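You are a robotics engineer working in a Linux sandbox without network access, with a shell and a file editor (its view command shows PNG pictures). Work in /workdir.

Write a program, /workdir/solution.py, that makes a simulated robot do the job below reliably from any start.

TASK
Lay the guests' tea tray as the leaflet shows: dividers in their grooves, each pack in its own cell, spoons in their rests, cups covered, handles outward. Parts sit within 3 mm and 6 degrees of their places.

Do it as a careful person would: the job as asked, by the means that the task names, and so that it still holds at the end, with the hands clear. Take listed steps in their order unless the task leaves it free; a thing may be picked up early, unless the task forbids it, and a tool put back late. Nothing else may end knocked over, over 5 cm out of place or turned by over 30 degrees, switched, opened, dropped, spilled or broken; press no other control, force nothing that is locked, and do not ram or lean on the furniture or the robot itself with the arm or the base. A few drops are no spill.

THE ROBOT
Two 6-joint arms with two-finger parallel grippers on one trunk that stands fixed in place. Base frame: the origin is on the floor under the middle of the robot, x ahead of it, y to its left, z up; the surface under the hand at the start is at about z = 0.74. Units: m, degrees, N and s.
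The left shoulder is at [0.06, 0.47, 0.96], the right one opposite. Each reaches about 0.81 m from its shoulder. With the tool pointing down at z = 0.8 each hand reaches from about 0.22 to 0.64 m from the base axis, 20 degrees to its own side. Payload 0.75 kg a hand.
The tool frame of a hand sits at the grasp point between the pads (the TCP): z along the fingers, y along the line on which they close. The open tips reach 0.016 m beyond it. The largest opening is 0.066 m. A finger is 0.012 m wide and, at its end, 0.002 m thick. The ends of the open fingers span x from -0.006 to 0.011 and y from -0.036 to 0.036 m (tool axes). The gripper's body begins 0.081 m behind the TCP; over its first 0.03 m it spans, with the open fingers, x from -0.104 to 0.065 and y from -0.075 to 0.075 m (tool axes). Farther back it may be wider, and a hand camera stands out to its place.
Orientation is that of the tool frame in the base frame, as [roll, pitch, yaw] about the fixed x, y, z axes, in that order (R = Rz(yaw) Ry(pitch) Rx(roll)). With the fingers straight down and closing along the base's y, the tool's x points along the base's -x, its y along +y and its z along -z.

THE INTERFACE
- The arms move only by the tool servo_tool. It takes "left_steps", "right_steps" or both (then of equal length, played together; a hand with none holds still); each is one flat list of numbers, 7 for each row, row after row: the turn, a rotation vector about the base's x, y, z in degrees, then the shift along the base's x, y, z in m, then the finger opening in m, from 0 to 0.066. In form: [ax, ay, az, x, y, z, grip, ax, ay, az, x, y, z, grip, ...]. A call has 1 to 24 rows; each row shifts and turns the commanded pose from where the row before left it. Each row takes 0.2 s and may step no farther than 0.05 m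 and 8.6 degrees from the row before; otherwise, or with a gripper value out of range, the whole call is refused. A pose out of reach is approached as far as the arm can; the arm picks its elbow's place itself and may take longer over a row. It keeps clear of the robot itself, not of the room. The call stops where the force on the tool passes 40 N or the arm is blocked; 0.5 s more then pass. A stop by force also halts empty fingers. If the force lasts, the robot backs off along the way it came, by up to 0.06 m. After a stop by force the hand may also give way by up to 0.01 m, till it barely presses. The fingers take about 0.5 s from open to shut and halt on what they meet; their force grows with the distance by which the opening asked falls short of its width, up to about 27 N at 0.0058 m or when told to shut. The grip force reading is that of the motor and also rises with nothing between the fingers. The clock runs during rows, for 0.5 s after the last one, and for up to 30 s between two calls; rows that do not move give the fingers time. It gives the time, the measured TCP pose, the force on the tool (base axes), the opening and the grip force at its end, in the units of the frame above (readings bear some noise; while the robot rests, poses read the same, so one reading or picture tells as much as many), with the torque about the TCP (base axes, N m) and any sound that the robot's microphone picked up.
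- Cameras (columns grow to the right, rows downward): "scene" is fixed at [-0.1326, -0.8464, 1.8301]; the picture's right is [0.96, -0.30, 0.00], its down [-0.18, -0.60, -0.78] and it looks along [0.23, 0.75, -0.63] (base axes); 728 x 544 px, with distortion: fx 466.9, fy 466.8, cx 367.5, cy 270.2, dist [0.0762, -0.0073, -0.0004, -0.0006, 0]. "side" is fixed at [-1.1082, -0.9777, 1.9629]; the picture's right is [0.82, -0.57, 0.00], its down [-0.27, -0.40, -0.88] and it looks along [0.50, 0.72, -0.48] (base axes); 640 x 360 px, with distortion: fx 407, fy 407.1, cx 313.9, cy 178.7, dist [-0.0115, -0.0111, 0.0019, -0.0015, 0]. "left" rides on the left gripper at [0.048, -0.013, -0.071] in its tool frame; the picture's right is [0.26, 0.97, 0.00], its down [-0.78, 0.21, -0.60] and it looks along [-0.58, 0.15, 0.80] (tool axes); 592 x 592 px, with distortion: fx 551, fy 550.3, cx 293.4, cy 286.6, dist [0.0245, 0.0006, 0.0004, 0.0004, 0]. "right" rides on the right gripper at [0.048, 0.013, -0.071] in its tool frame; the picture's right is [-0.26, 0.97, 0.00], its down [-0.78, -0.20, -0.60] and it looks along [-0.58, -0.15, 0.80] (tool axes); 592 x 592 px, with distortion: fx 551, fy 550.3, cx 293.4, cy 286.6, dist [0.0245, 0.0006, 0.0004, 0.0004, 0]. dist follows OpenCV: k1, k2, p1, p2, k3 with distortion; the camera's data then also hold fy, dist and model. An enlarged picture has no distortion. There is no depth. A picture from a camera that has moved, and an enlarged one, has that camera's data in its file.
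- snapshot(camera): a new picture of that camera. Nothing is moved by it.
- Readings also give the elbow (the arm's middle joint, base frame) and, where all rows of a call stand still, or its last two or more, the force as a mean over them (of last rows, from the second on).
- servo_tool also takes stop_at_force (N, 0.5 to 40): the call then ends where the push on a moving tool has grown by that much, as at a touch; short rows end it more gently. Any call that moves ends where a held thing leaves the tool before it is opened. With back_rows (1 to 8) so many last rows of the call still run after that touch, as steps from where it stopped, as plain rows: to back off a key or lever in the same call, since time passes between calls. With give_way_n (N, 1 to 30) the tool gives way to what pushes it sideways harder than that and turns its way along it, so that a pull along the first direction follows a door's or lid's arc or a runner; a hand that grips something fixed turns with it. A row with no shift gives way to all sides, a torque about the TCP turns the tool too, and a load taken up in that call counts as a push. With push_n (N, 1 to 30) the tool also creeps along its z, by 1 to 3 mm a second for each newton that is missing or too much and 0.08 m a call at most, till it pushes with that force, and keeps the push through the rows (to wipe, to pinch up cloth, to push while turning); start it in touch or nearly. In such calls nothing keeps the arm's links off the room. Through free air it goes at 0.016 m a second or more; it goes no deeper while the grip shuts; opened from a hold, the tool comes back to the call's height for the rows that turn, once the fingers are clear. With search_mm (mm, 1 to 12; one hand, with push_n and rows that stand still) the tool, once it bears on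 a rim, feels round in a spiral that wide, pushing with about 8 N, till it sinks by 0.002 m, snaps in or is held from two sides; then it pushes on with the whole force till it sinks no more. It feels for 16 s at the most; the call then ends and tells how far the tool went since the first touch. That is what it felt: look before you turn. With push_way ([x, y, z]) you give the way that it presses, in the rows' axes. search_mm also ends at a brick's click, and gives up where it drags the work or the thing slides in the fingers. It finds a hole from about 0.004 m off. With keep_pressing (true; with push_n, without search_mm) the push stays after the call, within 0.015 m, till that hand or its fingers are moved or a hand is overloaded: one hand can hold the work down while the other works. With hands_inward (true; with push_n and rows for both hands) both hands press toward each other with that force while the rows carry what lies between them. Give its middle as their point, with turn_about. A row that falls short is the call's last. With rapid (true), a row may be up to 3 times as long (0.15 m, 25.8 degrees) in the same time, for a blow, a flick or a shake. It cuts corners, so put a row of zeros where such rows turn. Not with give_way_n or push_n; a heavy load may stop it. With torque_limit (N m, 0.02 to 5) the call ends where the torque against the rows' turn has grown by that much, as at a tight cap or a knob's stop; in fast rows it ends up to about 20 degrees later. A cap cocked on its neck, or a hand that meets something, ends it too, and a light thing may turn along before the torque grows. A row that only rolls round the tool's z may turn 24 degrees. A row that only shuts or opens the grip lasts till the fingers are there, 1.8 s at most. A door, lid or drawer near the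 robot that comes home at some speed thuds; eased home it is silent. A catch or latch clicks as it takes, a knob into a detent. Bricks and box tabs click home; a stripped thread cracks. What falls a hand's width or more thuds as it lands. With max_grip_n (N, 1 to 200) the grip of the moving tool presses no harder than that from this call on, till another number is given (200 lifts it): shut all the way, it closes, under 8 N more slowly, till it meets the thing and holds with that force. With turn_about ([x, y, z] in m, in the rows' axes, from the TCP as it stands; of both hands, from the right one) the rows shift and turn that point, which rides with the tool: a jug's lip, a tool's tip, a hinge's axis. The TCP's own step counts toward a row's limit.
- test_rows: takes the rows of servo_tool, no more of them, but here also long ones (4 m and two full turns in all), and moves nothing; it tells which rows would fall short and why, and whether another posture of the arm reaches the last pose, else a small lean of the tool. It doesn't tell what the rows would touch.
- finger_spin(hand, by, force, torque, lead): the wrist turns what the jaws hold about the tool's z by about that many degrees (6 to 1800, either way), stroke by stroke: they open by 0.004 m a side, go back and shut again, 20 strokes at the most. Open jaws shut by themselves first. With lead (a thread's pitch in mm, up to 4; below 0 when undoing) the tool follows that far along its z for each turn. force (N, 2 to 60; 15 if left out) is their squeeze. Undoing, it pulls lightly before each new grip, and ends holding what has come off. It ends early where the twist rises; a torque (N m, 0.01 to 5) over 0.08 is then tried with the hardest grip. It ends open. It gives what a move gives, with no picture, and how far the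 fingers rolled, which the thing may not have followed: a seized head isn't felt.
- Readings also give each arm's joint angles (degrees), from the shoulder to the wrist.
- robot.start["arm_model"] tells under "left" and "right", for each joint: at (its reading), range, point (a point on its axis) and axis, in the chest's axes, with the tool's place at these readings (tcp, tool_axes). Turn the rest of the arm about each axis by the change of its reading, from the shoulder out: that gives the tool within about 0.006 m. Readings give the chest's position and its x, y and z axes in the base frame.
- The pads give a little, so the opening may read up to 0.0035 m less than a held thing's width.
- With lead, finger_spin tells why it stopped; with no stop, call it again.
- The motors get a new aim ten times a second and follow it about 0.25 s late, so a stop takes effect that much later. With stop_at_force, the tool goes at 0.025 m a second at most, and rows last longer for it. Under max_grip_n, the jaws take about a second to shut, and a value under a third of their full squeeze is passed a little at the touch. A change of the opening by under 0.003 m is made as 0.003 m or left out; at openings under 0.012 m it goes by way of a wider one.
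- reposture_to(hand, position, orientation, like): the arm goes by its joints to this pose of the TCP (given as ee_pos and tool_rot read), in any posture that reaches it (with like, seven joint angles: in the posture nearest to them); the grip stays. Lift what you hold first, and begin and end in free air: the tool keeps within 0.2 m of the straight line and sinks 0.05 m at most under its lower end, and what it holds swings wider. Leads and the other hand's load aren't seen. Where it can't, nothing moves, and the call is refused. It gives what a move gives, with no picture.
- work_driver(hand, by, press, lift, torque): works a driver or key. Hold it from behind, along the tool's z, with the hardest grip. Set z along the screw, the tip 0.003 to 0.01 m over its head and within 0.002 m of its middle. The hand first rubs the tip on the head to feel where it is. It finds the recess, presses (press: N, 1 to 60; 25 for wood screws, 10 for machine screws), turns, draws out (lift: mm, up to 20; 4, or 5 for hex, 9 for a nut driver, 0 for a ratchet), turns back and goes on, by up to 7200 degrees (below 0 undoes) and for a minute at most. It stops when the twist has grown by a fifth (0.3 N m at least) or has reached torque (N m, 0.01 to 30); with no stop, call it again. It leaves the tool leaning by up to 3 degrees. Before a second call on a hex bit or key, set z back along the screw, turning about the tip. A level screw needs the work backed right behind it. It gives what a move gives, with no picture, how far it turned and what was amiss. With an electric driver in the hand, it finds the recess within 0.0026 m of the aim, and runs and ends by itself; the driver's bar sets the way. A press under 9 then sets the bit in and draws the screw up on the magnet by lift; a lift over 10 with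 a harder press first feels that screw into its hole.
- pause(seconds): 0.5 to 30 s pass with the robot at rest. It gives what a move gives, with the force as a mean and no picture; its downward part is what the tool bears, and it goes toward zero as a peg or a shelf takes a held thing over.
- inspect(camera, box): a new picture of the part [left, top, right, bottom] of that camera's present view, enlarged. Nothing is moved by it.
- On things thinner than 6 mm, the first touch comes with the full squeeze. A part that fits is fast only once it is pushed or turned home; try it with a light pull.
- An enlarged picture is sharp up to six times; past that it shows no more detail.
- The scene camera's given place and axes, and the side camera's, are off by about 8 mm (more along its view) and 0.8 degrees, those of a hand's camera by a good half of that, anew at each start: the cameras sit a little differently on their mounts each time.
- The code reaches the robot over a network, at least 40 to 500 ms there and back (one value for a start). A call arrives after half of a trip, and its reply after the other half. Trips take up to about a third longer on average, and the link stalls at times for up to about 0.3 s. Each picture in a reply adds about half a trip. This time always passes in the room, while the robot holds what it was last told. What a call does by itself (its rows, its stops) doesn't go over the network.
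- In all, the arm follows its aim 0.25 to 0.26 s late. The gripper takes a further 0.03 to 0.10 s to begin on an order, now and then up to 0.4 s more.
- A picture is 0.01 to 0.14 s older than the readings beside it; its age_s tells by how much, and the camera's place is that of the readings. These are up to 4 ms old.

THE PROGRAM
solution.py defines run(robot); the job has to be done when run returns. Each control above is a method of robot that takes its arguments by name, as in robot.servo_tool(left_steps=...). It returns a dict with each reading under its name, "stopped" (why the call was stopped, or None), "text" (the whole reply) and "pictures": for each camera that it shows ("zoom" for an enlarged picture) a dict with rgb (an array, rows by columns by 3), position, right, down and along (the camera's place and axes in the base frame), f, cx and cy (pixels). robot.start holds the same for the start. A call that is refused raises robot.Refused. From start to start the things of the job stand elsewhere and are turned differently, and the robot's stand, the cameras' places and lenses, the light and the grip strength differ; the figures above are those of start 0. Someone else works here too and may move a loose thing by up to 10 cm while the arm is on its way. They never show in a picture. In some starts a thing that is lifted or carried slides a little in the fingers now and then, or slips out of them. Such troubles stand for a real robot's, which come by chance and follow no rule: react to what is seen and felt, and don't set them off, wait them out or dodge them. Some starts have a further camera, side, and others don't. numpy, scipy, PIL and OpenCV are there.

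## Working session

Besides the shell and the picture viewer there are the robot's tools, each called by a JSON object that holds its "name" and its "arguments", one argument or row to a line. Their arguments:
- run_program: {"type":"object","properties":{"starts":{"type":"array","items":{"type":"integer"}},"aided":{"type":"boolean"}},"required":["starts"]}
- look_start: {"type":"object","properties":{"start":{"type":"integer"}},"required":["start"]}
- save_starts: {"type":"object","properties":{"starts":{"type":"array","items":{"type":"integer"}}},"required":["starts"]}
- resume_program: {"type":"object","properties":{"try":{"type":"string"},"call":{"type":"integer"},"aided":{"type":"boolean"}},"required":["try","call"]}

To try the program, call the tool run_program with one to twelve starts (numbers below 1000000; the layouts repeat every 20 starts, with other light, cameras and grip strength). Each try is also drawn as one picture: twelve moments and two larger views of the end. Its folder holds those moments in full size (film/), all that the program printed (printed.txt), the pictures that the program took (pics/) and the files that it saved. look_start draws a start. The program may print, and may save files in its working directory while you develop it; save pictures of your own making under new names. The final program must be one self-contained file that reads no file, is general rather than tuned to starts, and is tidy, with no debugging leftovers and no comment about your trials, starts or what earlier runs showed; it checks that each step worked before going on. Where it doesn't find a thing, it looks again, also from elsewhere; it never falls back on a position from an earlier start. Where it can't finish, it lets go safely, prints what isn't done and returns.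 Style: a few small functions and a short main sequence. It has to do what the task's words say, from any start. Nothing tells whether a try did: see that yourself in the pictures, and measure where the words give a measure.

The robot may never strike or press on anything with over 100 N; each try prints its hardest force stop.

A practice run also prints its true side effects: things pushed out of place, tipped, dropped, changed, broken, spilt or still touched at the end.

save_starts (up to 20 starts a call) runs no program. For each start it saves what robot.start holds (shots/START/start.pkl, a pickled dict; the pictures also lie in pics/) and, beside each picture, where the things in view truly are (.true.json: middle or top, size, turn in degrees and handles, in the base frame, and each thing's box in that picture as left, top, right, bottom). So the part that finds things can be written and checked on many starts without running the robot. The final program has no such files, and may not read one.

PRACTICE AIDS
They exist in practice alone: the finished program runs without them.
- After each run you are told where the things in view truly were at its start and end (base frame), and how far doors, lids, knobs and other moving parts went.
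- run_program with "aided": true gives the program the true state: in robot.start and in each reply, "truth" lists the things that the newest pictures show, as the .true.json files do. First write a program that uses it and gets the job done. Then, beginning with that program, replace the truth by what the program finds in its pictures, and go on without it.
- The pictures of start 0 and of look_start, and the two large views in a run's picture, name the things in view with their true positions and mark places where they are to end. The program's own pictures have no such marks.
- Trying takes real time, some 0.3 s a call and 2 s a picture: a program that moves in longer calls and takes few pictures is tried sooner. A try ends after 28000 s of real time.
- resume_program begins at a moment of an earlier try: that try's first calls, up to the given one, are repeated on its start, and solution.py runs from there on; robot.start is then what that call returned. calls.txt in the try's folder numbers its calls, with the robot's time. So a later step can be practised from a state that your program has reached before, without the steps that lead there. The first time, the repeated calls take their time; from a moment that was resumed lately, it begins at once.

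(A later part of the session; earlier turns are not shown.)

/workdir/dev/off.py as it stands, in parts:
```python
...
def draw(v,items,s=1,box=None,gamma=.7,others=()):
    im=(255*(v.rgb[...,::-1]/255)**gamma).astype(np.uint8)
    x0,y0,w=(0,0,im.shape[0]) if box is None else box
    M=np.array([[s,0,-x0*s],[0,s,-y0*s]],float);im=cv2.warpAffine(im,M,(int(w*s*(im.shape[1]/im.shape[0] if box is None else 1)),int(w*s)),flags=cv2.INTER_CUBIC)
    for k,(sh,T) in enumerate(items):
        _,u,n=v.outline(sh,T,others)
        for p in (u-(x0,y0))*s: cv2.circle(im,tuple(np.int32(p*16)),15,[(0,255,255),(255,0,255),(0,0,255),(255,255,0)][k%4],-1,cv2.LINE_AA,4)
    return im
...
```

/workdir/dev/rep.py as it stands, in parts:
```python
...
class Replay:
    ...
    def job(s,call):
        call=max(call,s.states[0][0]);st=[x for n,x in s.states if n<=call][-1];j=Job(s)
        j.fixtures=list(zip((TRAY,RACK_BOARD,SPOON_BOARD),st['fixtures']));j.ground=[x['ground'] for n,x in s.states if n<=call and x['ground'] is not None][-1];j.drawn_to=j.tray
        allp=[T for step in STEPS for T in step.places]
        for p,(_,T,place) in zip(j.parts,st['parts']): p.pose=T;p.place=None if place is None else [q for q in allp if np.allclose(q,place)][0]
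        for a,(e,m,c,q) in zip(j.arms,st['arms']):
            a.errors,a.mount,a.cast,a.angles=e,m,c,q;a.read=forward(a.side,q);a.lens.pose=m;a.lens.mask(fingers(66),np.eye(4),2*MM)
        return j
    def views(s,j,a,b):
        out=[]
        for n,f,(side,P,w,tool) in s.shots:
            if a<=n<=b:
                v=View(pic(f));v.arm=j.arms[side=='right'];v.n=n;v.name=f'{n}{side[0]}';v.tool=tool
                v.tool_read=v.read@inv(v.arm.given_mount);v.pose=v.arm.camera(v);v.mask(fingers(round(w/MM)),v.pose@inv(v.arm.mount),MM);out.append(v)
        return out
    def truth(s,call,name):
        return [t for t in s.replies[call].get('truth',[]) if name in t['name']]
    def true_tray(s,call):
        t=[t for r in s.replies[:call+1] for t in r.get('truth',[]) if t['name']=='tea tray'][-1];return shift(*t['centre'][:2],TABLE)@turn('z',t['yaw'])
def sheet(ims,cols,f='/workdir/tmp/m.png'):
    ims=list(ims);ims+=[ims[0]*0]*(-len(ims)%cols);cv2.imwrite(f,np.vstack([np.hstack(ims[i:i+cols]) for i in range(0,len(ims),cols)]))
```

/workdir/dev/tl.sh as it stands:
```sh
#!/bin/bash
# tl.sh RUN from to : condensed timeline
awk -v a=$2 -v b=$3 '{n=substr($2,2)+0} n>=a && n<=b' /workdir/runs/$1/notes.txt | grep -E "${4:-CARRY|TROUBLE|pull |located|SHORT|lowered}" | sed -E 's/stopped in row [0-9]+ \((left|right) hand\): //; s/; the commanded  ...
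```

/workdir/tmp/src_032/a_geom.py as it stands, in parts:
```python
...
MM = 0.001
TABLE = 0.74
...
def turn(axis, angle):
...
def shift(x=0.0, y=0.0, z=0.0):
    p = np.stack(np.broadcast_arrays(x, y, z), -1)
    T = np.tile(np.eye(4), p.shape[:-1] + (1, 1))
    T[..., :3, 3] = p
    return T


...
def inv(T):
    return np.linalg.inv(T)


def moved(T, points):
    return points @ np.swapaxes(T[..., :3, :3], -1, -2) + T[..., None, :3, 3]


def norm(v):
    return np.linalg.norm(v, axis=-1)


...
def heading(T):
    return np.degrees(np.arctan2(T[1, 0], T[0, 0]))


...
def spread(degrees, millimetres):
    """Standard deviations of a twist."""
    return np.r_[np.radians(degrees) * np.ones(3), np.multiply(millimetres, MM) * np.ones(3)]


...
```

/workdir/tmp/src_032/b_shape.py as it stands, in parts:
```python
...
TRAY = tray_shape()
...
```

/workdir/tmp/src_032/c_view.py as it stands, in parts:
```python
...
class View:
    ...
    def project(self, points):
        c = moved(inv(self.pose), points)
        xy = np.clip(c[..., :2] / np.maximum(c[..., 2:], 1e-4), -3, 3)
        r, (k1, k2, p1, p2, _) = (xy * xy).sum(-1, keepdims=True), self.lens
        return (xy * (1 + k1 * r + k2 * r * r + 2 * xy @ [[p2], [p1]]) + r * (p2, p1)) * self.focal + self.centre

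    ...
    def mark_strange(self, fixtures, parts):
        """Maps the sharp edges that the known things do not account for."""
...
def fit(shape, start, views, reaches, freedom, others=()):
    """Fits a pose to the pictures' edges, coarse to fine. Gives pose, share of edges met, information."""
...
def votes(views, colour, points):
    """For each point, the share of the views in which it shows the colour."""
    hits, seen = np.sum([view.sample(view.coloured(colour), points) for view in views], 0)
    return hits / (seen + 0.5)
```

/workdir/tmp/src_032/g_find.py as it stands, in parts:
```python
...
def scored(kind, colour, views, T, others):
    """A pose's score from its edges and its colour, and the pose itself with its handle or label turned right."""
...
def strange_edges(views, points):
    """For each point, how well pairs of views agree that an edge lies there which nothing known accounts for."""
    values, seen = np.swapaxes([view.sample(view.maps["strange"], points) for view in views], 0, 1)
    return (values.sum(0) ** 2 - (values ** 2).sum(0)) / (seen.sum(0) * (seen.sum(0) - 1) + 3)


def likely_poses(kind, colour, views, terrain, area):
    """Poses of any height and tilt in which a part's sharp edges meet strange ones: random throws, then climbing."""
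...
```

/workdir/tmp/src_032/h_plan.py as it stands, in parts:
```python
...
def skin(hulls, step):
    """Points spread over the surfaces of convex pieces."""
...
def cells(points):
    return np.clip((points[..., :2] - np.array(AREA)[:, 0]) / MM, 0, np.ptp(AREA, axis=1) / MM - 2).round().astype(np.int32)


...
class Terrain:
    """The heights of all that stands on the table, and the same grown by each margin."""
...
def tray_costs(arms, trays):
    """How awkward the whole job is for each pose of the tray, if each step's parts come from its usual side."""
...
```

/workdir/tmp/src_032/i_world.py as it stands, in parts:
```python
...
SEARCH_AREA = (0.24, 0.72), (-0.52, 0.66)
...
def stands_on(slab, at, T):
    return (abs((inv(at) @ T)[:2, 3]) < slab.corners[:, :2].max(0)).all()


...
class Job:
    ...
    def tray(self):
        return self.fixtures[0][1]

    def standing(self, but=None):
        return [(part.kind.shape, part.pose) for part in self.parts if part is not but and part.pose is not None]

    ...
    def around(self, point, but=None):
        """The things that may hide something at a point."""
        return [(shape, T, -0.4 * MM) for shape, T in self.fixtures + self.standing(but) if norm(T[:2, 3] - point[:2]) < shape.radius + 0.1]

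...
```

View /workdir/tmp/m.png

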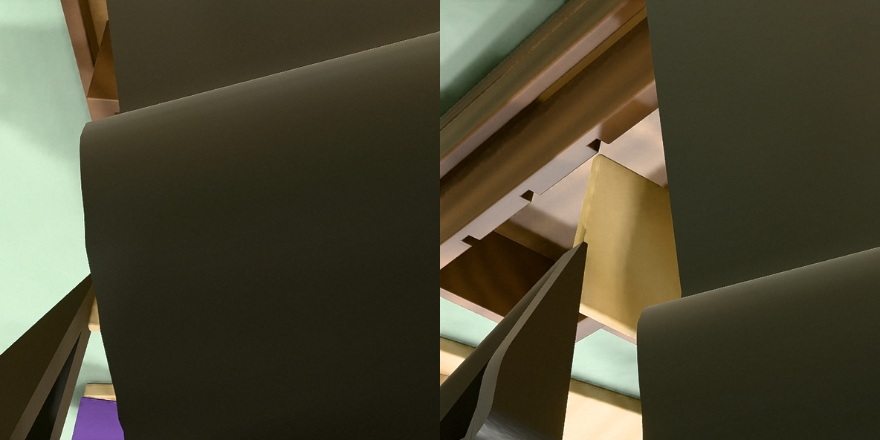

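```bash
cd /workdir/dev && cat > x2.py <<'E'
from rep import *
import time
np.set_printoptions(linewidth=220,precision=0,suppress=True)
for run in sys.argv[1:]:
    R=Replay(run);j=R.job(0);print(run,j.tray[:2,3]*1e3,heading(j.tray),[ (T[:2,3]*1e3).round() for _,T in j.fixtures[1:]])
    loose = [(shape, T) for shape, T in j.standing() if not stands_on(TRAY, j.tray, T)]
    terrain=Terrain(j.ground, j.fixtures[1:] + loose)
    outline=skin(TRAY.hulls[:1], 10 * MM) * (1, 1, 0)
    dys=np.arange(-0.12, 0.121, 0.015);print('     ',' '.join('%4d'%(d*1e3) for d in dys))
    t=time.time()
    for dx in np.arange(0,-0.24,-0.015):
        row=[]
        for dy in dys:
            way = shift(*np.linspace((0, 0), (dx, dy), 10)[2:].T) @ j.tray
            at = cells(moved(way, outline))
            free = (terrain.grown[1, at[..., 0], at[..., 1]] < TABLE + 0.006).all()
            overhang = (terrain.heights[at[-1, :, 0], at[-1, :, 1]] > TABLE + MM).mean()
            row.append('%4.0f'%(tray_costs(j.arms,[way[-1]])[0]+100*overhang) if free and overhang<.1 else '   .' if not free else '   o')
        print('%5d'%(dx*1e3),' '.join(row))
    print(time.time()-t)
E
python3 x2.py 032_start52 032_start49; cd ..; dev/tl.sh 032_start49 0 2000 'CARRY|TROUBLE|pull|fixture 0' 150 | head -40
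```

```text
032_start52 [493. 127.] -92.46054516437225 [array([424., 460.]), array([ 417., -208.])]
      -120 -105  -90  -75  -60  -45  -30  -15    0   15   30   44   60   75   90  104  120
    0    .    .    .    .    .    .   30   70  107  106  105    .    .    .    .    .    .
  -15    .    .    .    .    .    .   27   30  105  105  105    .    .    .    .    .    .
  -30    .    .    .    .    .    .   26   27   99  104  104    .    .    .    .    .    .
  -45    .    .    .    .    .    .   25   26   29   99  103    .    .    .    .    .    .
  -60    .    .    .    .    .    .   24   25   27   98    .    .    .    .    .    .    .
  -75    .    .    .    .    .    .   23   24   25   97    .    .    .    .    .    .    .
  -90    .    .    .    .    .    .   23   23   24   29    .    .    .    .    .    .    .
 -105    .    .    .    .    .    .   22   23   24   26    .    .    .    .    .    .    .
 -120    .    .    .    .    .    .   22   22   23   25    .    .    .    .    .    .    .
 -135    .    .    .    .    .    .   20   22   23   24    .    .    .    .    .    .    .
 -150    .    .    .    .    .    .   18   22   22   23    .    .    .    .    .    .    .
 -164    .    .    .    .    .    .   17   21   22   23    .    .    .    .    .    .    .
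 -180    .    .    .    .    .    .   17   19   22   23   96    .    .    .    .    .    .
 -195    .    .    .    .    .    .   17   18   22   23   96    .    .    .    .    .    .
 -210    .    .    .    .    .    .   17   18   22   23   24    .    .    .    .    .    .
 -224    .    .    .    .    .    .   17   22   22   23   24    .    .    .    .    .    .
1.8188538551330566
032_start49 [523.  39.] 175.24534473837574 [array([515., 353.]), array([ 520., -307.])]
      -120 -105  -90  -75  -60  -45  -30  -15    0   15   30   44   60   75   90  104  120
    0    .    .    .  274  275  246  246  247  189  279  277  235    .    .    .    .    .
  -15    .    .    .  236  211  211  212  244  147  175  234  232    .    .    .    .    .
  -30    .    .    .  197  203  208  209  113  109   99  159  158    .    .    .    .    .
  -45    .    .    .  195  196  198  203   73   66   94    .    .    .    .    .    .    .
  -60    .    .    .    .    .    .    .    .    .    .    .    .    .    .    .    .    .
  -75    .    .    .    .    .    .    .    .    .    .    .    .    .    .    .    .    .
  -90    .    .    .    .    .    .    .    .    .    .    .    .    .    .    .    .    .
 -105    .    .    .    .    .    .    .    .    .    .    .    .    .    .    .    .    .
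 -120    .    .    .    .    .    .    .    .    .    .    .    .    .    .    .    .    .
 -135    .    .    .    .    .    .    .    .    .    .    .    .    .    .    .    .    .
 -150    .    .    .    .    .    .    .    .    .    .    .    .    .    .    .    .    .
 -164    .    .    .    .    .    .    .    .    .    .    .    .    .    .    .    .    .
 -180    .    .    .    .    .    .    .    .    .    .    .    .    .    .    .    .    .
 -195    .    .    .    .    .    .    .    .    .    .    .    .    .    .    .    .    .
 -210    .    .    .    .    .    .    .    .    .    .    .    .    .    .    .    .    .
 -224    .    .    .    .    .    .    .    .    .    .    .    .    .    .    .    .    .
0.6955397129058838
#134 pull [-45. 0. 0.]
#134 pull grip left 9.98 [167. 15.82 35.6 ] 10.00
#145 pulled [19.44 11.48 0.09] [10.2 -5.9 -1.1]
#146 pulled [18.48 11.3 0.04] [2.8 9.2 5.7]
#147 pulled [13.79 8.45 0.18] [ 9.2 -2.9 -0.8]
#159 fixture 0 [(0.69), (0.69)] mm[-0.4 -0.5 0.2] deg[0.0 -0.0 0.1]
#159 CARRY divider left 16.98 [0.52 0.43] 0.34 [ 0.52 -0.03] 0.00 lean [40.32 40. ] 56.50 
#168 TROUBLE in put the held thing left the tool (hook) 0.00 [574.88 171.47 844.8 ]
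#170 TROUBLE ('divider',) the held thing left the tool (hook)
#186 fixture 0 [(0.68), (0.68)] mm[-0.0 0.2 -0.1] deg[0.0 -0.0 0.0]
#186 CARRY divider left 17.35 [0.51 0.35] 0.44 [ 0.52 -0.03] 0.00 lean [39.95 40. ] 56.50 
#199 TROUBLE in put the held thing left the tool (hook) 0.00 [527.3 0.96 862.7 ]
#201 TROUBLE ('divider',) the held thing left the tool (hook)
#217 fixture 0 [(0.73), (0.73)] mm[0.3 -0.1 -0.1] deg[0.0 -0.0 0.0]
#217 CARRY divider left 19.42 [0.52 0.05] 86.24 [0.4 0.06] 90.00 lean [36.02 22. ] 56.50 press
#233 TROUBLE ('divider',) the grip missed
#247 fixture 0 [(0.72), (0.72)] mm[-0.1 0.4 -0.1] deg[0.0 -0.0 0.0]
#247 CARRY divider left 18.28 [0.57 0.21] 88.12 [0.42 0.01] 90.00 lean [18.68 14. ] 56.50 press
#270 CARRY divider right 8.52 [0.46 0.01] 90.00 [ 0.6 -0.04] 0.00 lean [42. 48.] 56.50 press
#310 CARRY divider left 11.59 [0.52 0.43] 0.37 [ 0.56 -0.03] 0.00 lean [56.29 56. ] 56.50 press
#315 TROUBLE ('divider',) it is not where it was
#389 fixture 0 [(0.61), (0.61)] mm[-0.5 -0.4 -0.0] deg[0.0 -0.0 -0.1]
#389 CARRY divider left 21.02 [0.52 0.05] 88.50 [0.42 0.01] 90.00 lean [40.57 30. ] 56.50 press
#406 CARRY divider right 10.68 [0.46 0.01] 90.00 [ 0.56 -0.03] 0.00 lean [42. 48.] 56.50 press
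#436 CARRY divider left 5.66 [0.51 0.28] 0.52 [ 0.52 -0.03] 0.00 lean [40.41 40. ] 56.50 
#484 fixture 0 [(0.69), (0.69)] mm[1.6 -1.4 0.1] deg[0.0 -0.0 -0.2]
#484 CARRY green tea left inf [0.64 0.32] 0.31 [0.64 0.32] 0.31 lean [176.02 176.02] 48 
#496 CARRY breakfast tea left 10.37 [0.64 0.46] 0.43 [0.39 0.04] 0.00 lean [8.33 8. ] 48 
#515 CARRY breakfast tea right 5.38 [0.39 0.04] 0.00 [ 0.58 -0.03] 0.00 lean [40. 40.] 48 
#553 CARRY coffee left 9.21 [0.65 0.23] 0.87 [0.35 0.03] 0.00 lean [16.75 16. ] 48 
#570 CARRY coffee right 3.31 [0.35 0.03] 0.00 [ 0.54 -0.03] 0.00 lean [24. 24.] 48 
#605 CARRY sugar left 3.82 [0.62 0.38] 0.52 [ 0.5 -0.03] 0.00 lean [32.22 32. ] 48 
#653 fixture 0 [(0.54), (0.54)] mm[0.4 0.3 -0.1] deg[0.0 0.0 -0.0]
#653 CARRY green tea left inf [0.64 0.32] 0.53 [0.64 0.32] 0.53 lean [175.54 175.54] 48 
#673 fixture 0 [(0.71), (0.71)] mm[-0.4 -0.4 0.2] deg[0.0 -0.0 0.0]
#673 CARRY green tea left inf [0.64 0.32] 0.12 [0.64 0.32] 0.12 lean [175.89 175.89] 48 
#693 fixture 0 [(0.65), (0.65)] mm[0.1 -0.2 0.1] deg[0.0 -0.0 0.0]
#693 CARRY bottle right 0.62 [ 0.55 -0.27] 0.26 [ 0.38 -0.01] 0.00 lean [8.03 8. ] 52.20 
#738 fixture 0 [(0.63), (0.63)] mm[-0.4 0.5 0.0] deg[-0.0 -0.0 -0.0]
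#738 CARRY milk left 2.10 [0.41 0.35] 0.63 [0.49 0.07] 0.00 lean [7.52 8. ] 34.50 
```

```bash
cd /workdir/dev && cat > x3.py <<'E'
from rep import *
ims=[]
for run in sys.argv[1:]:
    R=Replay(run);j=R.job(0)
    h=j.terrain().heights
    im=np.uint8(np.clip((h-TABLE)/0.05,0,1)**0.4*255)[::-1,::-1]
    im=cv2.cvtColor(cv2.resize(im,None,fx=.6,fy=.6),cv2.COLOR_GRAY2BGR)
    sc=cv2.imread(R.run+'/pics/000_scene.png') if os.path.exists(R.run+'/pics/000_scene.png') else cv2.imread(R.files[-1])
    sc=cv2.resize(sc[150:410,200:620],(int(im.shape[0]*420/260),im.shape[0]))
    ims.append(np.hstack([im,sc]))
sheet(ims,1)
E
python3 x3.py 032_start49 032_start23; ls ../runs/032_start49/pics | head -5; ls ../runs | tail -30
```

```text
000_left.json
000_left.png
000_right.json
000_right.png
000_scene.json
027_start8
028_start8
029_start20
029_start22
029_start24
029_start25
029_start27
029_start28
029_start29
029_start30
029_start31
029_start32
030_start14
030_start16
030_start25
030_start28
031_start14
031_start16
031_start25
031_start28
032_start19
032_start21
032_start23
032_start26
032_start33
032_start35
032_start37
032_start38
032_start49
032_start52
```

View /workdir/tmp/m.png

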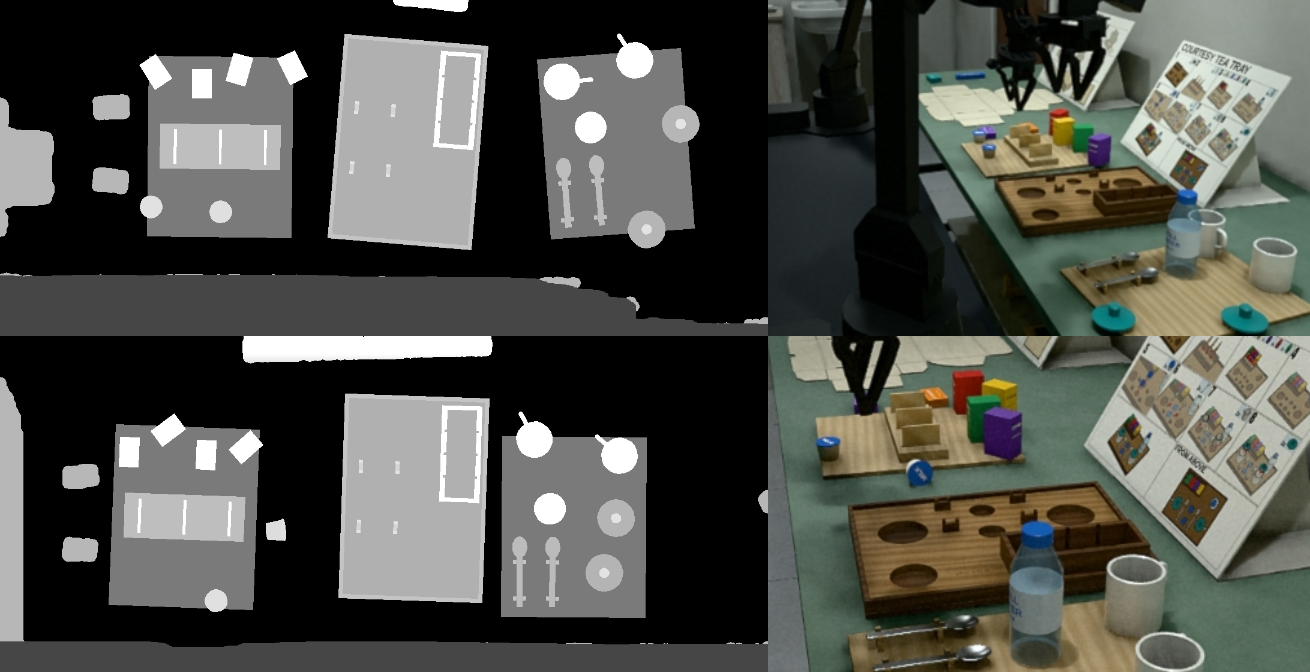

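```bash
cd /workdir && dev/tl.sh 032_start23 0 2000 'CARRY|TROUBLE|pull|fallen bottle|located bottle|REVIEW' 150 | sed -n '1,75p'; python3 dev/sl.py 032 2>/dev/null | grep -A8 start23 | head -20
```

```text
#41 located bottle 0.62 [ 471.46 -197.42 747.89] 0.15
#41 pull [-90. 30. 0.]
#41 pull grip left 19.83 [ 154.5 -117. 36.5] 0.00
#50 pulled [5.17 0.05 1.08] [ 5.4 -4.9 -7.9]
#51 pulled [4.58 1.03 0.25] [ 3.8 -0.4 2.4]
#52 pulled [3.38 1.45 0.44] [ 2.4 -0.2 -4.1]
#55 REVIEW [0.4 0.06]
#63 CARRY divider left 5.06 [0.45 0.34] 0.13 [ 0.52 -0.01] 0.00 lean [31.91 32. ] 56.50 
#71 TROUBLE in put the held thing left the tool (hook) 0.00 [519.25 18.55 860.21]
#73 TROUBLE ('divider',) the held thing left the tool (hook)
#73 REVIEW [0.52 0.02]
#88 CARRY divider left 18.56 [0.53 0.07] 82.89 [0.44 0.08] 90.00 lean [29.22 22. ] 56.50 press
#105 CARRY divider left 9.07 [0.44 0.03] 90.00 [ 0.52 -0.01] 0.00 lean [42. 48.] 56.50 press
#136 CARRY divider left 2.86 [0.46 0.49] 0.08 [ 0.48 -0.01] 0.00 lean [24.04 24. ] 56.50 
#175 CARRY divider left 2.12 [0.46 0.41] 0.58 [ 0.45 -0.01] 0.00 lean [16.58 16. ] 56.50 
#185 TROUBLE in put the held thing left the tool (hook) 0.00 [495.35 98.24 851.55]
#187 TROUBLE ('divider',) the held thing left the tool (hook)
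#187 REVIEW [0.5 0.1]
#202 CARRY divider left 15.42 [0.49 0.13] 83.51 [0.33 0.33] 90.00 lean [ 5.58 10. ] 56.50 press
#219 CARRY divider left 8.83 [0.33 0.33] 90.00 [ 0.45 -0.01] 0.00 lean [42. 48.] 56.50 press
#245 REVIEW [0.41 0.07]
#255 CARRY green tea left 6.28 [0.56 0.38] 0.38 [ 0.54 -0.01] 0.00 lean [40.22 40. ] 48 
#283 CARRY breakfast tea left 3.51 [0.57 0.5 ] 0.38 [ 0.5 -0.01] 0.00 lean [24.06 24. ] 48 
#374 CARRY coffee left 2.62 [0.57 0.31] 0.45 [ 0.47 -0.01] 0.00 lean [24.45 24. ] 48 
#404 CARRY sugar left 1.41 [0.6 0.44] 0.20 [ 0.43 -0.01] 0.00 lean [8.2 8. ] 48 
#440 REVIEW [0.41 0.07]
#450 CARRY bottle right 0.51 [ 0.47 -0.2 ] 0.15 [ 0.3 -0. ] 0.00 lean [0.15 0. ] 52.20 
#461 TROUBLE in put the held thing left the tool (hook) 0.00 [377.76 -62.29 902.98]
#463 TROUBLE ('bottle',) the held thing left the tool (hook)
#463 REVIEW [ 0.38 -0.06]
#478 fallen bottle 0.09 [371. 6. 766.] 82 0.08 [ 428. -113. 775.] 97 0.06 [385. 10. 787.] 117
#478 REVIEW [ 0.37 -0.17]
#490 fallen bottle 0.35 [416. -37. 856.] 145 0.35 [416. -37. 856.] 145 0.12 [433. -30. 790.] 102
#490 REVIEW [ 0.58 -0.17]
#502 fallen bottle 0.13 [ 695. -168. 796.] 92 0.17 [688. -88. 854.] 155 0.13 [676. -84. 729.] 32
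#502 REVIEW [ 0.37 -0.39]
#514 fallen bottle 0.08 [ 275. -347. 848.] 139 0.07 [ 282. -314. 828.] 136 0.06 [ 231. -264. 758.] 71
#514 REVIEW [ 0.58 -0.39]
#526 fallen bottle 0.06 [ 661. -503. 825.] 99 0.07 [ 582. -319. 818.] 125 0.03 [ 517. -528. 801.] 86
#526 REVIEW [0.37 0.06]
#540 fallen bottle 0.09 [516. -81. 814.] 91 0.10 [492. -16. 867.] 114 0.09 [516. -64. 839.] 104
#540 REVIEW [0.58 0.06]
#552 fallen bottle 0.19 [721. 147. 770.] 93 0.18 [679. 77. 833.] 143 0.17 [733. 144. 756.] 84
#552 REVIEW [0.37 0.29]
#564 fallen bottle 0.04 [429. 219. 797.] 112 0.04 [455. 212. 798.] 110 0.04 [420. 331. 733.] 49
#564 REVIEW [0.58 0.29]
#576 fallen bottle 0.14 [710. 183. 783.] 97 0.16 [724. 324. 764.] 81 0.15 [700. 299. 791.] 105
#576 REVIEW [0.37 0.52]
#588 fallen bottle 0.10 [408. 653. 842.] 137 0.11 [402. 665. 828.] 128 0.09 [435. 650. 837.] 129
#588 REVIEW [0.58 0.52]
#600 fallen bottle 0.03 [475. 648. 853.] 134 0.01 [617. 536. 720.] 65 0.02 [448. 646. 838.] 128
#600 REVIEW [ 0.37 -0.17]
#614 fallen bottle 0.09 [426. -50. 826.] 122 0.07 [447. -55. 805.] 113 0.05 [386. -35. 777.] 81
#614 REVIEW [0.37 0.06]
#628 fallen bottle 0.15 [367. -89. 752.] 34 0.07 [356. -27. 744.] 27 0.03 [345. -88. 774.] 65
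#628 REVIEW [ 0.58 -0.17]
#643 fallen bottle 0.13 [758. -80. 746.] 52 0.13 [ 696. -144. 833.] 84 0.11 [ 685. -136. 853.] 124
#643 REVIEW [ 0.37 -0.39]
#655 fallen bottle 0.09 [ 249. -267. 780.] 93 0.07 [ 276. -357. 849.] 136 0.08 [ 288. -343. 840.] 140
#655 REVIEW [0.58 0.06]
#669 fallen bottle 0.16 [722. 134. 769.] 85 0.09 [669. 54. 869.] 149 0.16 [721. 147. 769.] 85
#669 REVIEW [ 0.58 -0.39]
#684 fallen bottle 0.10 [ 712. -359. 873.] 92 0.06 [ 575. -309. 874.] 115 0.02 [ 588. -307. 842.] 104
#684 REVIEW [0.37 0.29]
#698 fallen bottle 0.04 [416. 212. 790.] 106 0.05 [433. 235. 685.] 52 0.05 [437. 207. 762.] 91
#698 REVIEW [0.58 0.29]
#711 fallen bottle 0.12 [694. 249. 823.] 115 0.18 [727. 179. 766.] 90 0.16 [732. 308. 753.] 74
#711 REVIEW [0.37 0.52]
#723 fallen bottle 0.10 [418. 657. 833.] 128 0.10 [407. 660. 832.] 127 0.09 [415. 649. 844.] 140
#723 REVIEW [0.58 0.52]
#735 fallen bottle 0.01 [515. 572. 785.] 156 0.03 [488. 660. 845.] 131 0.02 [477. 630. 850.] 146
#735 REVIEW [0.41 0.07]
#743 fallen bottle 0.05 [433. -85. 828.] 120 0.05 [403. -69. 854.] 147 0.07 [433. -94. 836.] 125
#743 REVIEW [0.41 0.07]
#751 fallen bottle 0.16 [429. -36. 901.] 162 0.20 [425. -31. 901.] 161 0.11 [515. -59. 819.] 101
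032_start23 71 divider carry 1 dt 7 way 0.33/0.36 z 120 -> [0.551 0.082 0.025] d 0.07 83 found ['88  0.75 ']
032_start23 185 divider carry 5 dt 6 way 0.31/0.42 z 112 -> [0.504 0.153 0.024] d 0.06 96 found ['202  0.72 ']
032_start23 461 bottle carry 12 dt 6 way 0.17/0.26 z 163 -> None  None found []
032_start23 768 milk carry 13 dt 6 way 0.08/0.28 z 58 -> [0.433 0.262 0.016] d 0.07 81 found ['786  0.65 ']
032_start23 857 spoon carry 16 dt 4 way 0.08/0.31 z 60 -> [ 0.364 -0.144  0.027] d 0.02 91 found ['874  0.60 ']
032_start26 480 spoon carry 12 dt 4 way 0.15/0.25 z 64 -> [ 0.329 -0.075  0.01 ] d 0.06 180 found ['497  0.65 ']
032_start26 698 cup carry 18 dt 3 way 0.08/0.27 z 93 -> [ 0.519 -0.089  0.042] d 0.03 17 found ['715  0.61 ']
032_start26 767 cover carry 20 dt 3 way 0.11/0.33 z 63 -> [ 0.438 -0.258  0.022] d 0.07 0 found ['784  0.60 ']
032_start26 856 cover carry 23 dt 5 way 0.26/0.34 z 105 -> [ 0.377 -0.06   0.02 ] d 0.00 15 found ['873  0.59 ']
032_start33 72 divider carry 1 dt 4 way 0.00/0.22 z 95 -> [0.46  0.33  0.032] d 0.00 0 found ['89  0.60 ']
032_start33 167 divider carry 4 dt 5 way 0.02/0.29 z 97 -> [0.459 0.449 0.026] d 0.02 90 found ['184  0.67 ']
032_start33 277 coffee carry 7 dt 6 way 0.17/0.21 z 147 -> [0.54  0.185 0.033] d 0.06 0 found ['294  0.72 ']
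032_start33 347 breakfast tea carry 9 dt 7 way 0.26/0.49 z 83 -> [0.438 0.425 0.04 ] d 0.06 90 found ['365  0.72 ']
```

```bash
cd /workdir/dev && cat > x4.py <<'E'
from rep import *
R=Replay('032_start23');j=R.job(478)
vs=R.views(j,463,490)
print([t for t in R.truth(478,'')if 'bott' in t['name'] or 'water' in t['name']])
sheet([cv2.resize(v.rgb[...,::-1],(330,330)) for v in vs[:12]],4)
E
python3 x4.py
```

```text
[]
```

View /workdir/tmp/m.png

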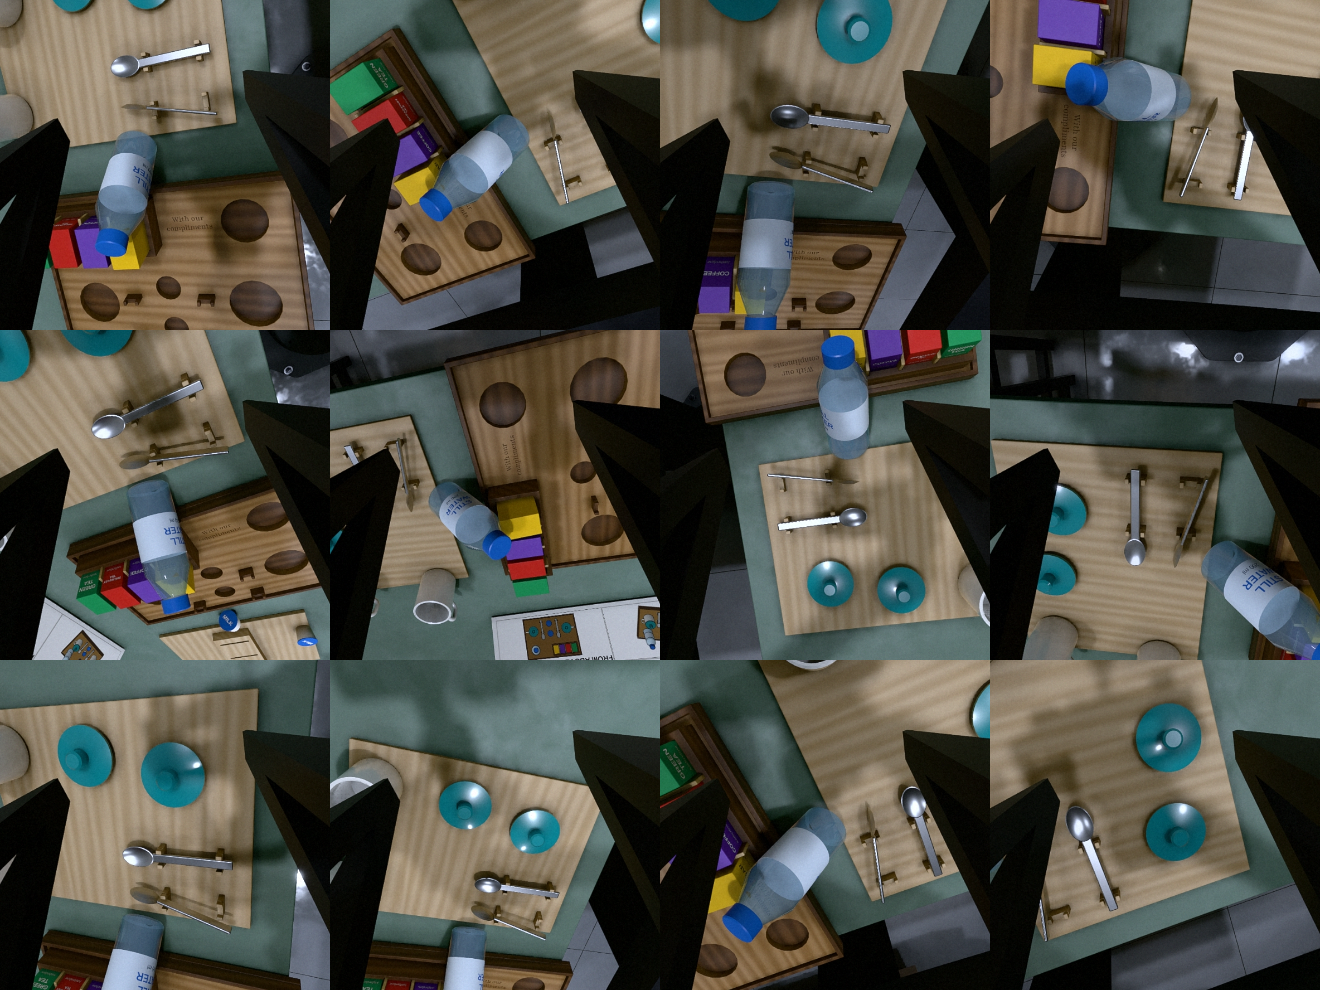

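```bash
cd /workdir && dev/tl.sh 032_start38 0 2000 'CARRY|TROUBLE|pull|fallen|located|gripped' 160 | sed -n '17,70p'; cat dev/d1.py
```

```text
#42 pull [-45. 0. 0.]
#42 pull grip left 10.20 [ -5.5 -117. 36.5] 0.00
#51 rim gripped 5.70
#52 pulled [21.34 8.59 0.26] [ 9.7 -3.7 -3.3]
#53 pulled [15.64 7.27 0.42] [ 8.2 -3.1 -0.8]
#54 pulled [14.46 7.14 0.33] [5.7 3.6 1.3]
#68 CARRY divider left 1.39 [0.47 0.28] 0.13 [0.5 0.06] 0.00 lean [8.12 8. ] 56.50 
#77 gripped 56.10 mm[0.8 -1.2 2.4] deg[0.4 0.3 -0.3]
#79 TROUBLE in put the held thing left the tool (hook) 0.00 [499.7 75.43 865.45]
#81 TROUBLE ('divider',) the held thing left the tool (hook)
#96 fallen divider 0.27 [516. -23. 757.] 74 0.16 [481. -23. 775.] 38 0.33 [490. -7. 761.] 82
#108 fallen divider 0.25 [464. 244. 804.] 139 0.47 [464. 275. 769.] 133 0.26 [468. 247. 799.] 140
#108 located divider 0.47 [463.6 274.84 768.73] 133.08
#108 CARRY divider left 1.75 [0.47 0.35] 0.25 [0.5 0.06] 0.00 lean [7.85 8. ] 56.50 
#116 gripped 55.80 mm[-0.1 -0.0 -0.8] deg[-0.0 0.1 0.2]
#139 CARRY divider left 1.24 [0.47 0.43] 0.68 [0.49 0.1 ] 0.00 lean [0.68 0. ] 56.50 
#148 gripped 55.80 mm[0.4 0.5 -0.6] deg[-0.1 0.0 -0.2]
#166 CARRY divider left 7.88 [0.46 0.24] 46.92 [0.49 0.14] 0.00 lean [ 1.1 48. ] 56.50 press
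#177 gripped 0.00 mm[-0.8 2.8 -0.5] deg[-0.4 -0.1 -0.1]
#179 TROUBLE ('divider',) the grip missed
#191 fallen divider 0.12 [449. 243. 793.] 131 0.17 [421. 290. 785.] 93 0.19 [450. 370. 807.] 156
#203 fallen divider 0.23 [445. 245. 796.] 134 0.33 [443. 351. 767.] 92 0.26 [416. 292. 785.] 86
#216 fallen divider 0.23 [709. 275. 817.] 105 0.24 [711. 228. 806.] 76 0.25 [711. 228. 806.] 76
#228 fallen divider 0.29 [484. -30. 814.] 170 0.30 [484. -30. 814.] 170 0.18 [465. -27. 814.] 133
#240 fallen divider 0.28 [712. 51. 816.] 160 0.27 [713. 24. 811.] 86 0.27 [704. 45. 838.] 161
#252 fallen divider 0.29 [497. 529. 757.] 91 0.30 [456. 460. 797.] 135 0.30 [456. 460. 797.] 135
#264 fallen divider 0.32 [514. 515. 769.] 140 0.36 [546. 533. 756.] 88 0.31 [499. 531. 768.] 105
#278 fallen divider 0.16 [491. -50. 760.] 33 0.21 [499. -79. 771.] 91 0.21 [461. -70. 783.] 76
#290 fallen divider 0.16 [512. -75. 760.] 55 0.17 [485. -38. 786.] 89 0.31 [500. -60. 743.] 51
#302 fallen divider 0.00 [ 247. -315. 770.] 90 0.00 [ 239. -287. 786.] 165 0.10 [ 502. -324. 783.] 99
#314 fallen divider 0.13 [ 559. -328. 793.] 149 0.14 [ 565. -313. 774.] 91 0.14 [ 548. -320. 782.] 134
#322 fallen divider 0.36 [541. -25. 758.] 88 0.46 [515. -8. 756.] 89 0.31 [496. -16. 741.] 40
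#322 located divider 0.46 [515.16 -7.81 756.34] 88.98
#322 CARRY divider right 19.68 [ 0.52 -0.01] 88.98 [ 0.49 -0.01] 90.00 lean [17.39 18. ] 56.50 press
#325 TROUBLE ('divider',) it is not where it was
#333 CARRY divider right 23.08 [ 0.52 -0.01] 89.10 [ 0.45 -0.07] 90.00 lean [17.53 18. ] 56.50 press
#336 TROUBLE ('divider',) it is not where it was
#344 CARRY divider right 27.50 [ 0.51 -0.01] 89.16 [0.45 0.06] 90.00 lean [17.6 18. ] 56.50 press
#347 TROUBLE ('divider',) it is not where it was
#355 CARRY divider right 31.29 [ 0.51 -0.01] 89.31 [ 0.42 -0.04] 90.00 lean [17.76 18. ] 56.50 press
#358 TROUBLE ('divider',) it is not where it was
#366 CARRY divider right 35.06 [ 0.51 -0.01] 89.42 [ 0.41 -0.04] 90.00 lean [17.87 18. ] 56.50 press
#369 TROUBLE ('divider',) it is not where it was
#377 CARRY divider right 22.53 [ 0.52 -0.06] 90.40 [ 0.45 -0.08] 90.00 lean [37.8 38. ] 56.50 press
#380 TROUBLE ('divider',) it is not where it was
#388 CARRY divider right 25.90 [ 0.52 -0.06] 90.29 [0.4 0.06] 90.00 lean [37.91 38. ] 56.50 press
#391 TROUBLE ('divider',) it is not where it was
#399 CARRY divider right 29.30 [ 0.52 -0.06] 90.09 [ 0.41 -0.04] 90.00 lean [38.11 38. ] 56.50 press
#402 TROUBLE ('divider',) it is not where it was
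#410 CARRY divider right 34.38 [ 0.52 -0.06] 90.01 [ 0.45 -0.08] 90.00 lean [46.14 46. ] 56.50 press
#413 TROUBLE ('divider',) it is not where it was
#421 CARRY divider right 37.68 [ 0.52 -0.06] 89.84 [0.4 0.06] 90.00 lean [38.37 38. ] 56.50 press
#424 TROUBLE ('divider',) it is not where it was
#432 CARRY divider right 40.00 [ 0.51 -0.01] 90.03 [ 0.49 -0.01] 90.00 lean [18.55 18. ] 56.50 press
"""general detector on the drop cases"""
from rep import *
import off
CASES=[('031_start14',548,560,'spoon',(.363,-.182)),('031_start14',560,568,'spoon',(.363,-.182)),('029_start20',743,753,'cup',(.395,.092)),('029_start24',99,109,'divider',(.544,.316)),('029_start24',662,673,'divider',(.56,.31)),('024_start7',105,115,'divider',(.363,.088)),('024_start2',1005,1016,'spoon',(.409,.059)),('024_start2',1090,1102,'spoon',(.409,.023)),('031_start28',841,853,'cup',(.527,-.234)),('029_start31',867,877,'cup',(.614,-.447))]
NM={'cup':'tea cup'}
ims=[];R=None
for i in map(int,sys.argv[1:]) if sys.argv[1:] else range(len(CASES)):
    run,a,b,name,xy=CASES[i]
    R=R if R and R.run.endswith(run) else Replay(run);j=R.job(b);vs=R.views(j,a,b)[-4:]
    W=j.tray@inv(R.true_tray(b));t=min([t for k in range(a,b+1) for t in R.truth(k,NM.get(name,name))],key=lambda t:norm(np.array(t['centre'][:2])-xy));c=moved(W,np.array([t['centre']]))[0]
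    part=min([p for p in j.parts if p.name==name],key=lambda p:0.05 if p.pose is None else norm(p.pose[:2,3]-c[:2]));part.pose=None
    area=np.array([np.clip(c[k]+np.array([-.13,.17]),*SEARCH_AREA[k]) for k in(0,1)])
    t0=time.time();F=fallen_poses(j,part,vs,area)
    mid=lambda T:moved(T,part.kind.middle[None])[0]
    print(i,run,name,len(vs),'truth',c,t.get('tilt'),'%.1fs'%(time.time()-t0),' '.join('%.0fmm:%.2f/e%.2f/t%.0f'%(norm(mid(T)-c)*1e3,s,strange_edges(vs,moved(T,part.kind.shape.edges[:,:3])).mean(),tilt(T)) for s,T in F))
    T=F[0][1]
    ims+=[cv2.resize(draw(v,[(part.kind.shape,T)],300/260,(*(v.project(mid(T))[0]-130),260)),(300,300)) for v in vs[:1]]
sheet(ims,5)
```

```bash
cd /workdir/dev && cat > x4.py <<'E'
from rep import *
R=Replay('032_start38');j=R.job(96)
vs=R.views(j,81,96)
ts=R.truth(96,'divider');print(ts)
W=j.tray@inv(R.true_tray(96));cs=moved(W,np.array([t['centre'] for t in ts]));c=cs[norm(cs[:,:2]-(.48,.12)).argmin()];print(c,moved(inv(j.tray),c[None]))
ims=[]
for v in vs+R.views(j,300,322)[-2:]:
    u=v.project(c[None])[0].astype(int);im=np.pad(v.rgb[...,::-1],((150,150),(150,150),(0,0)))[max(u[1],0):u[1]+300,max(u[0],0):u[0]+300]
    ims.append(cv2.resize(im,(330,330)) if im.size else np.zeros((330,330,3),np.uint8))
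sheet(ims,4)
E
python3 x4.py
```

```text
[{'name': 'divider', 'centre': [0.459, 0.43, 0.772], 'size': [0.004, 0.057, 0.048], 'yaw': -90.0, 'tilt': 0, 'foot_top_z': [0.748, 0.796]}, {'name': 'divider', 'centre': [0.459, 0.355, 0.772], 'size': [0.004, 0.057, 0.048], 'yaw': -90.0, 'tilt': 0, 'foot_top_z': [0.748, 0.796]}, {'name': 'divider', 'centre': [0.481, 0.148, 0.778], 'size': [0.004, 0.057, 0.048], 'yaw': 5.0, 'tilt': 88, 'foot_top_z': [0.76, 0.796]}]
[0.488 0.143 0.778] [[-0.117  0.074  0.038]]
```

View /workdir/tmp/m.png

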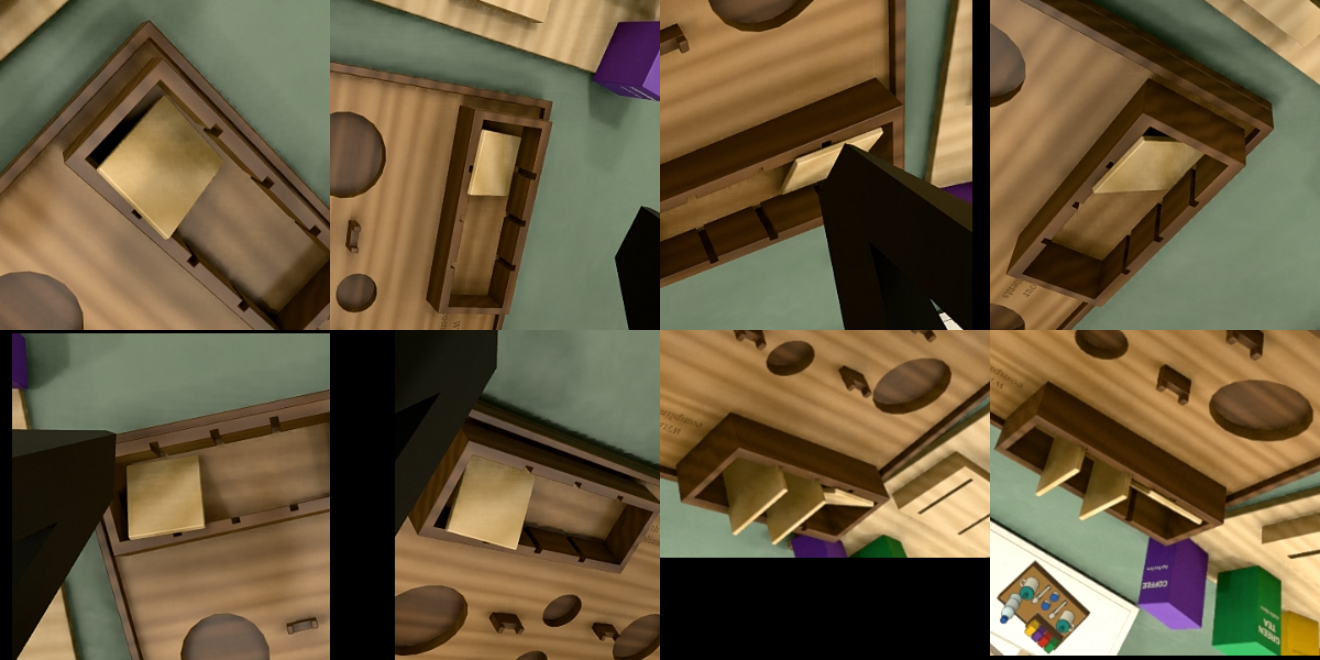

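```bash
cd /workdir/dev && cat > x5.py <<'E'
from rep import *
R=Replay('032_start38');j=R.job(96)
vs=R.views(j,81,96);part=[p for p in j.parts if p.pose is None][0];kind=part.kind
c=np.array([0.488,0.143,0.778]);others=j.around(c)
T0=j.tray@shift(-.117,.074,.038)@turn('x',-35)@turn('y',90)@shift(*-kind.middle)
best=max((fit(kind.shape,j.tray@shift(-.117,.074,.038)@turn('x',a)@turn('y',90)@shift(*-kind.middle),vs,(8,5,3,2,1,1),spread(8,4),others) for a in (-40,-30,30,40)),key=lambda f:f[1])
T=best[0];print(best[1],scored(kind,part.colour,vs,T,others)[0])
for v in vs: v.mark_strange(j.fixtures,j.standing())
print(strange_edges(vs,moved(T,kind.shape.edges[:,:3])).round(2), votes(vs,'wood',moved(T,kind.inside)).mean())
area=np.array([np.clip(np.array([.5,.075])[k]+np.array([-.15,.15]),*SEARCH_AREA[k]) for k in(0,1)])
for P in likely_poses(kind,'wood',vs,j.terrain(),area): print(moved(P,kind.middle[None])[0],strange_edges(vs,moved(P,kind.shape.edges[:,:3])).mean())
ims=[]
for v in vs[:4]:
    ims+=[cv2.resize(draw(v,[(kind.shape,T)],others=others),(400,400))]
for v in vs[:4]:
    ims+=[cv2.resize(cv2.cvtColor(np.uint8(v.maps['strange']*255),cv2.COLOR_GRAY2BGR),(400,400))]
sheet(ims,4)
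E
python3 x5.py
```

```text
0.713694968877333 0.6779726058654441
[0.11 0.11 0.   0.25 0.25 0.33 0.27 0.48 0.51 0.51 0.78 0.84 0.89 0.36 0.6  0.59 0.59 0.18 0.07 0.06 0.34 0.31 0.38 0.42 0.28 0.28 0.25 0.27 0.27 0.56 0.49 0.36 0.44 0.37 0.54 0.54 0.32 0.06 0.23
 0.16 0.27 0.12 0.   0.   0.   0.   0.   0.15 0.03 0.03 0.   0.01 0.   0.   0.34 0.33 0.19 0.18 0.03 0.   0.   0.   0.   0.05 0.08 0.1  0.1  0.07 0.05 0.16 0.17 0.13 0.03 0.01 0.05 0.01 0.   0.
 0.   0.01 0.01 0.03 0.1  0.08 0.09 0.14 0.31 0.16 0.   0.38 0.39 0.36 0.34 0.36 0.53 0.37 0.5  0.39 0.5  0.56 0.49 0.52 0.46 0.37 0.39 0.06 0.02 0.01 0.08 0.09 0.03 0.   0.   0.   0.   0.   0.06
 0.   0.   0.   0.   0.08 0.04 0.39 0.5  0.81 0.83 0.82 0.8  0.79 0.78 0.8  0.54 0.55 0.55 0.57 0.86 0.34 0.33 0.07] 0.9159155659155658
[ 0.485 -0.025  0.791] 0.22362785
[ 0.511 -0.011  0.774] 0.20399918
[ 0.494 -0.025  0.79 ] 0.20251337
[ 0.477 -0.022  0.79 ] 0.19850834
[ 0.489 -0.031  0.793] 0.18145682
[ 0.51  -0.004  0.777] 0.18956742
[ 0.488 -0.04   0.784] 0.19901222
[ 0.502 -0.027  0.789] 0.17430417
[ 0.512 -0.041  0.766] 0.19612378
[ 0.496 -0.036  0.791] 0.17717555
[ 0.481 -0.03   0.786] 0.18391193
[ 0.473 -0.017  0.785] 0.17067298
```

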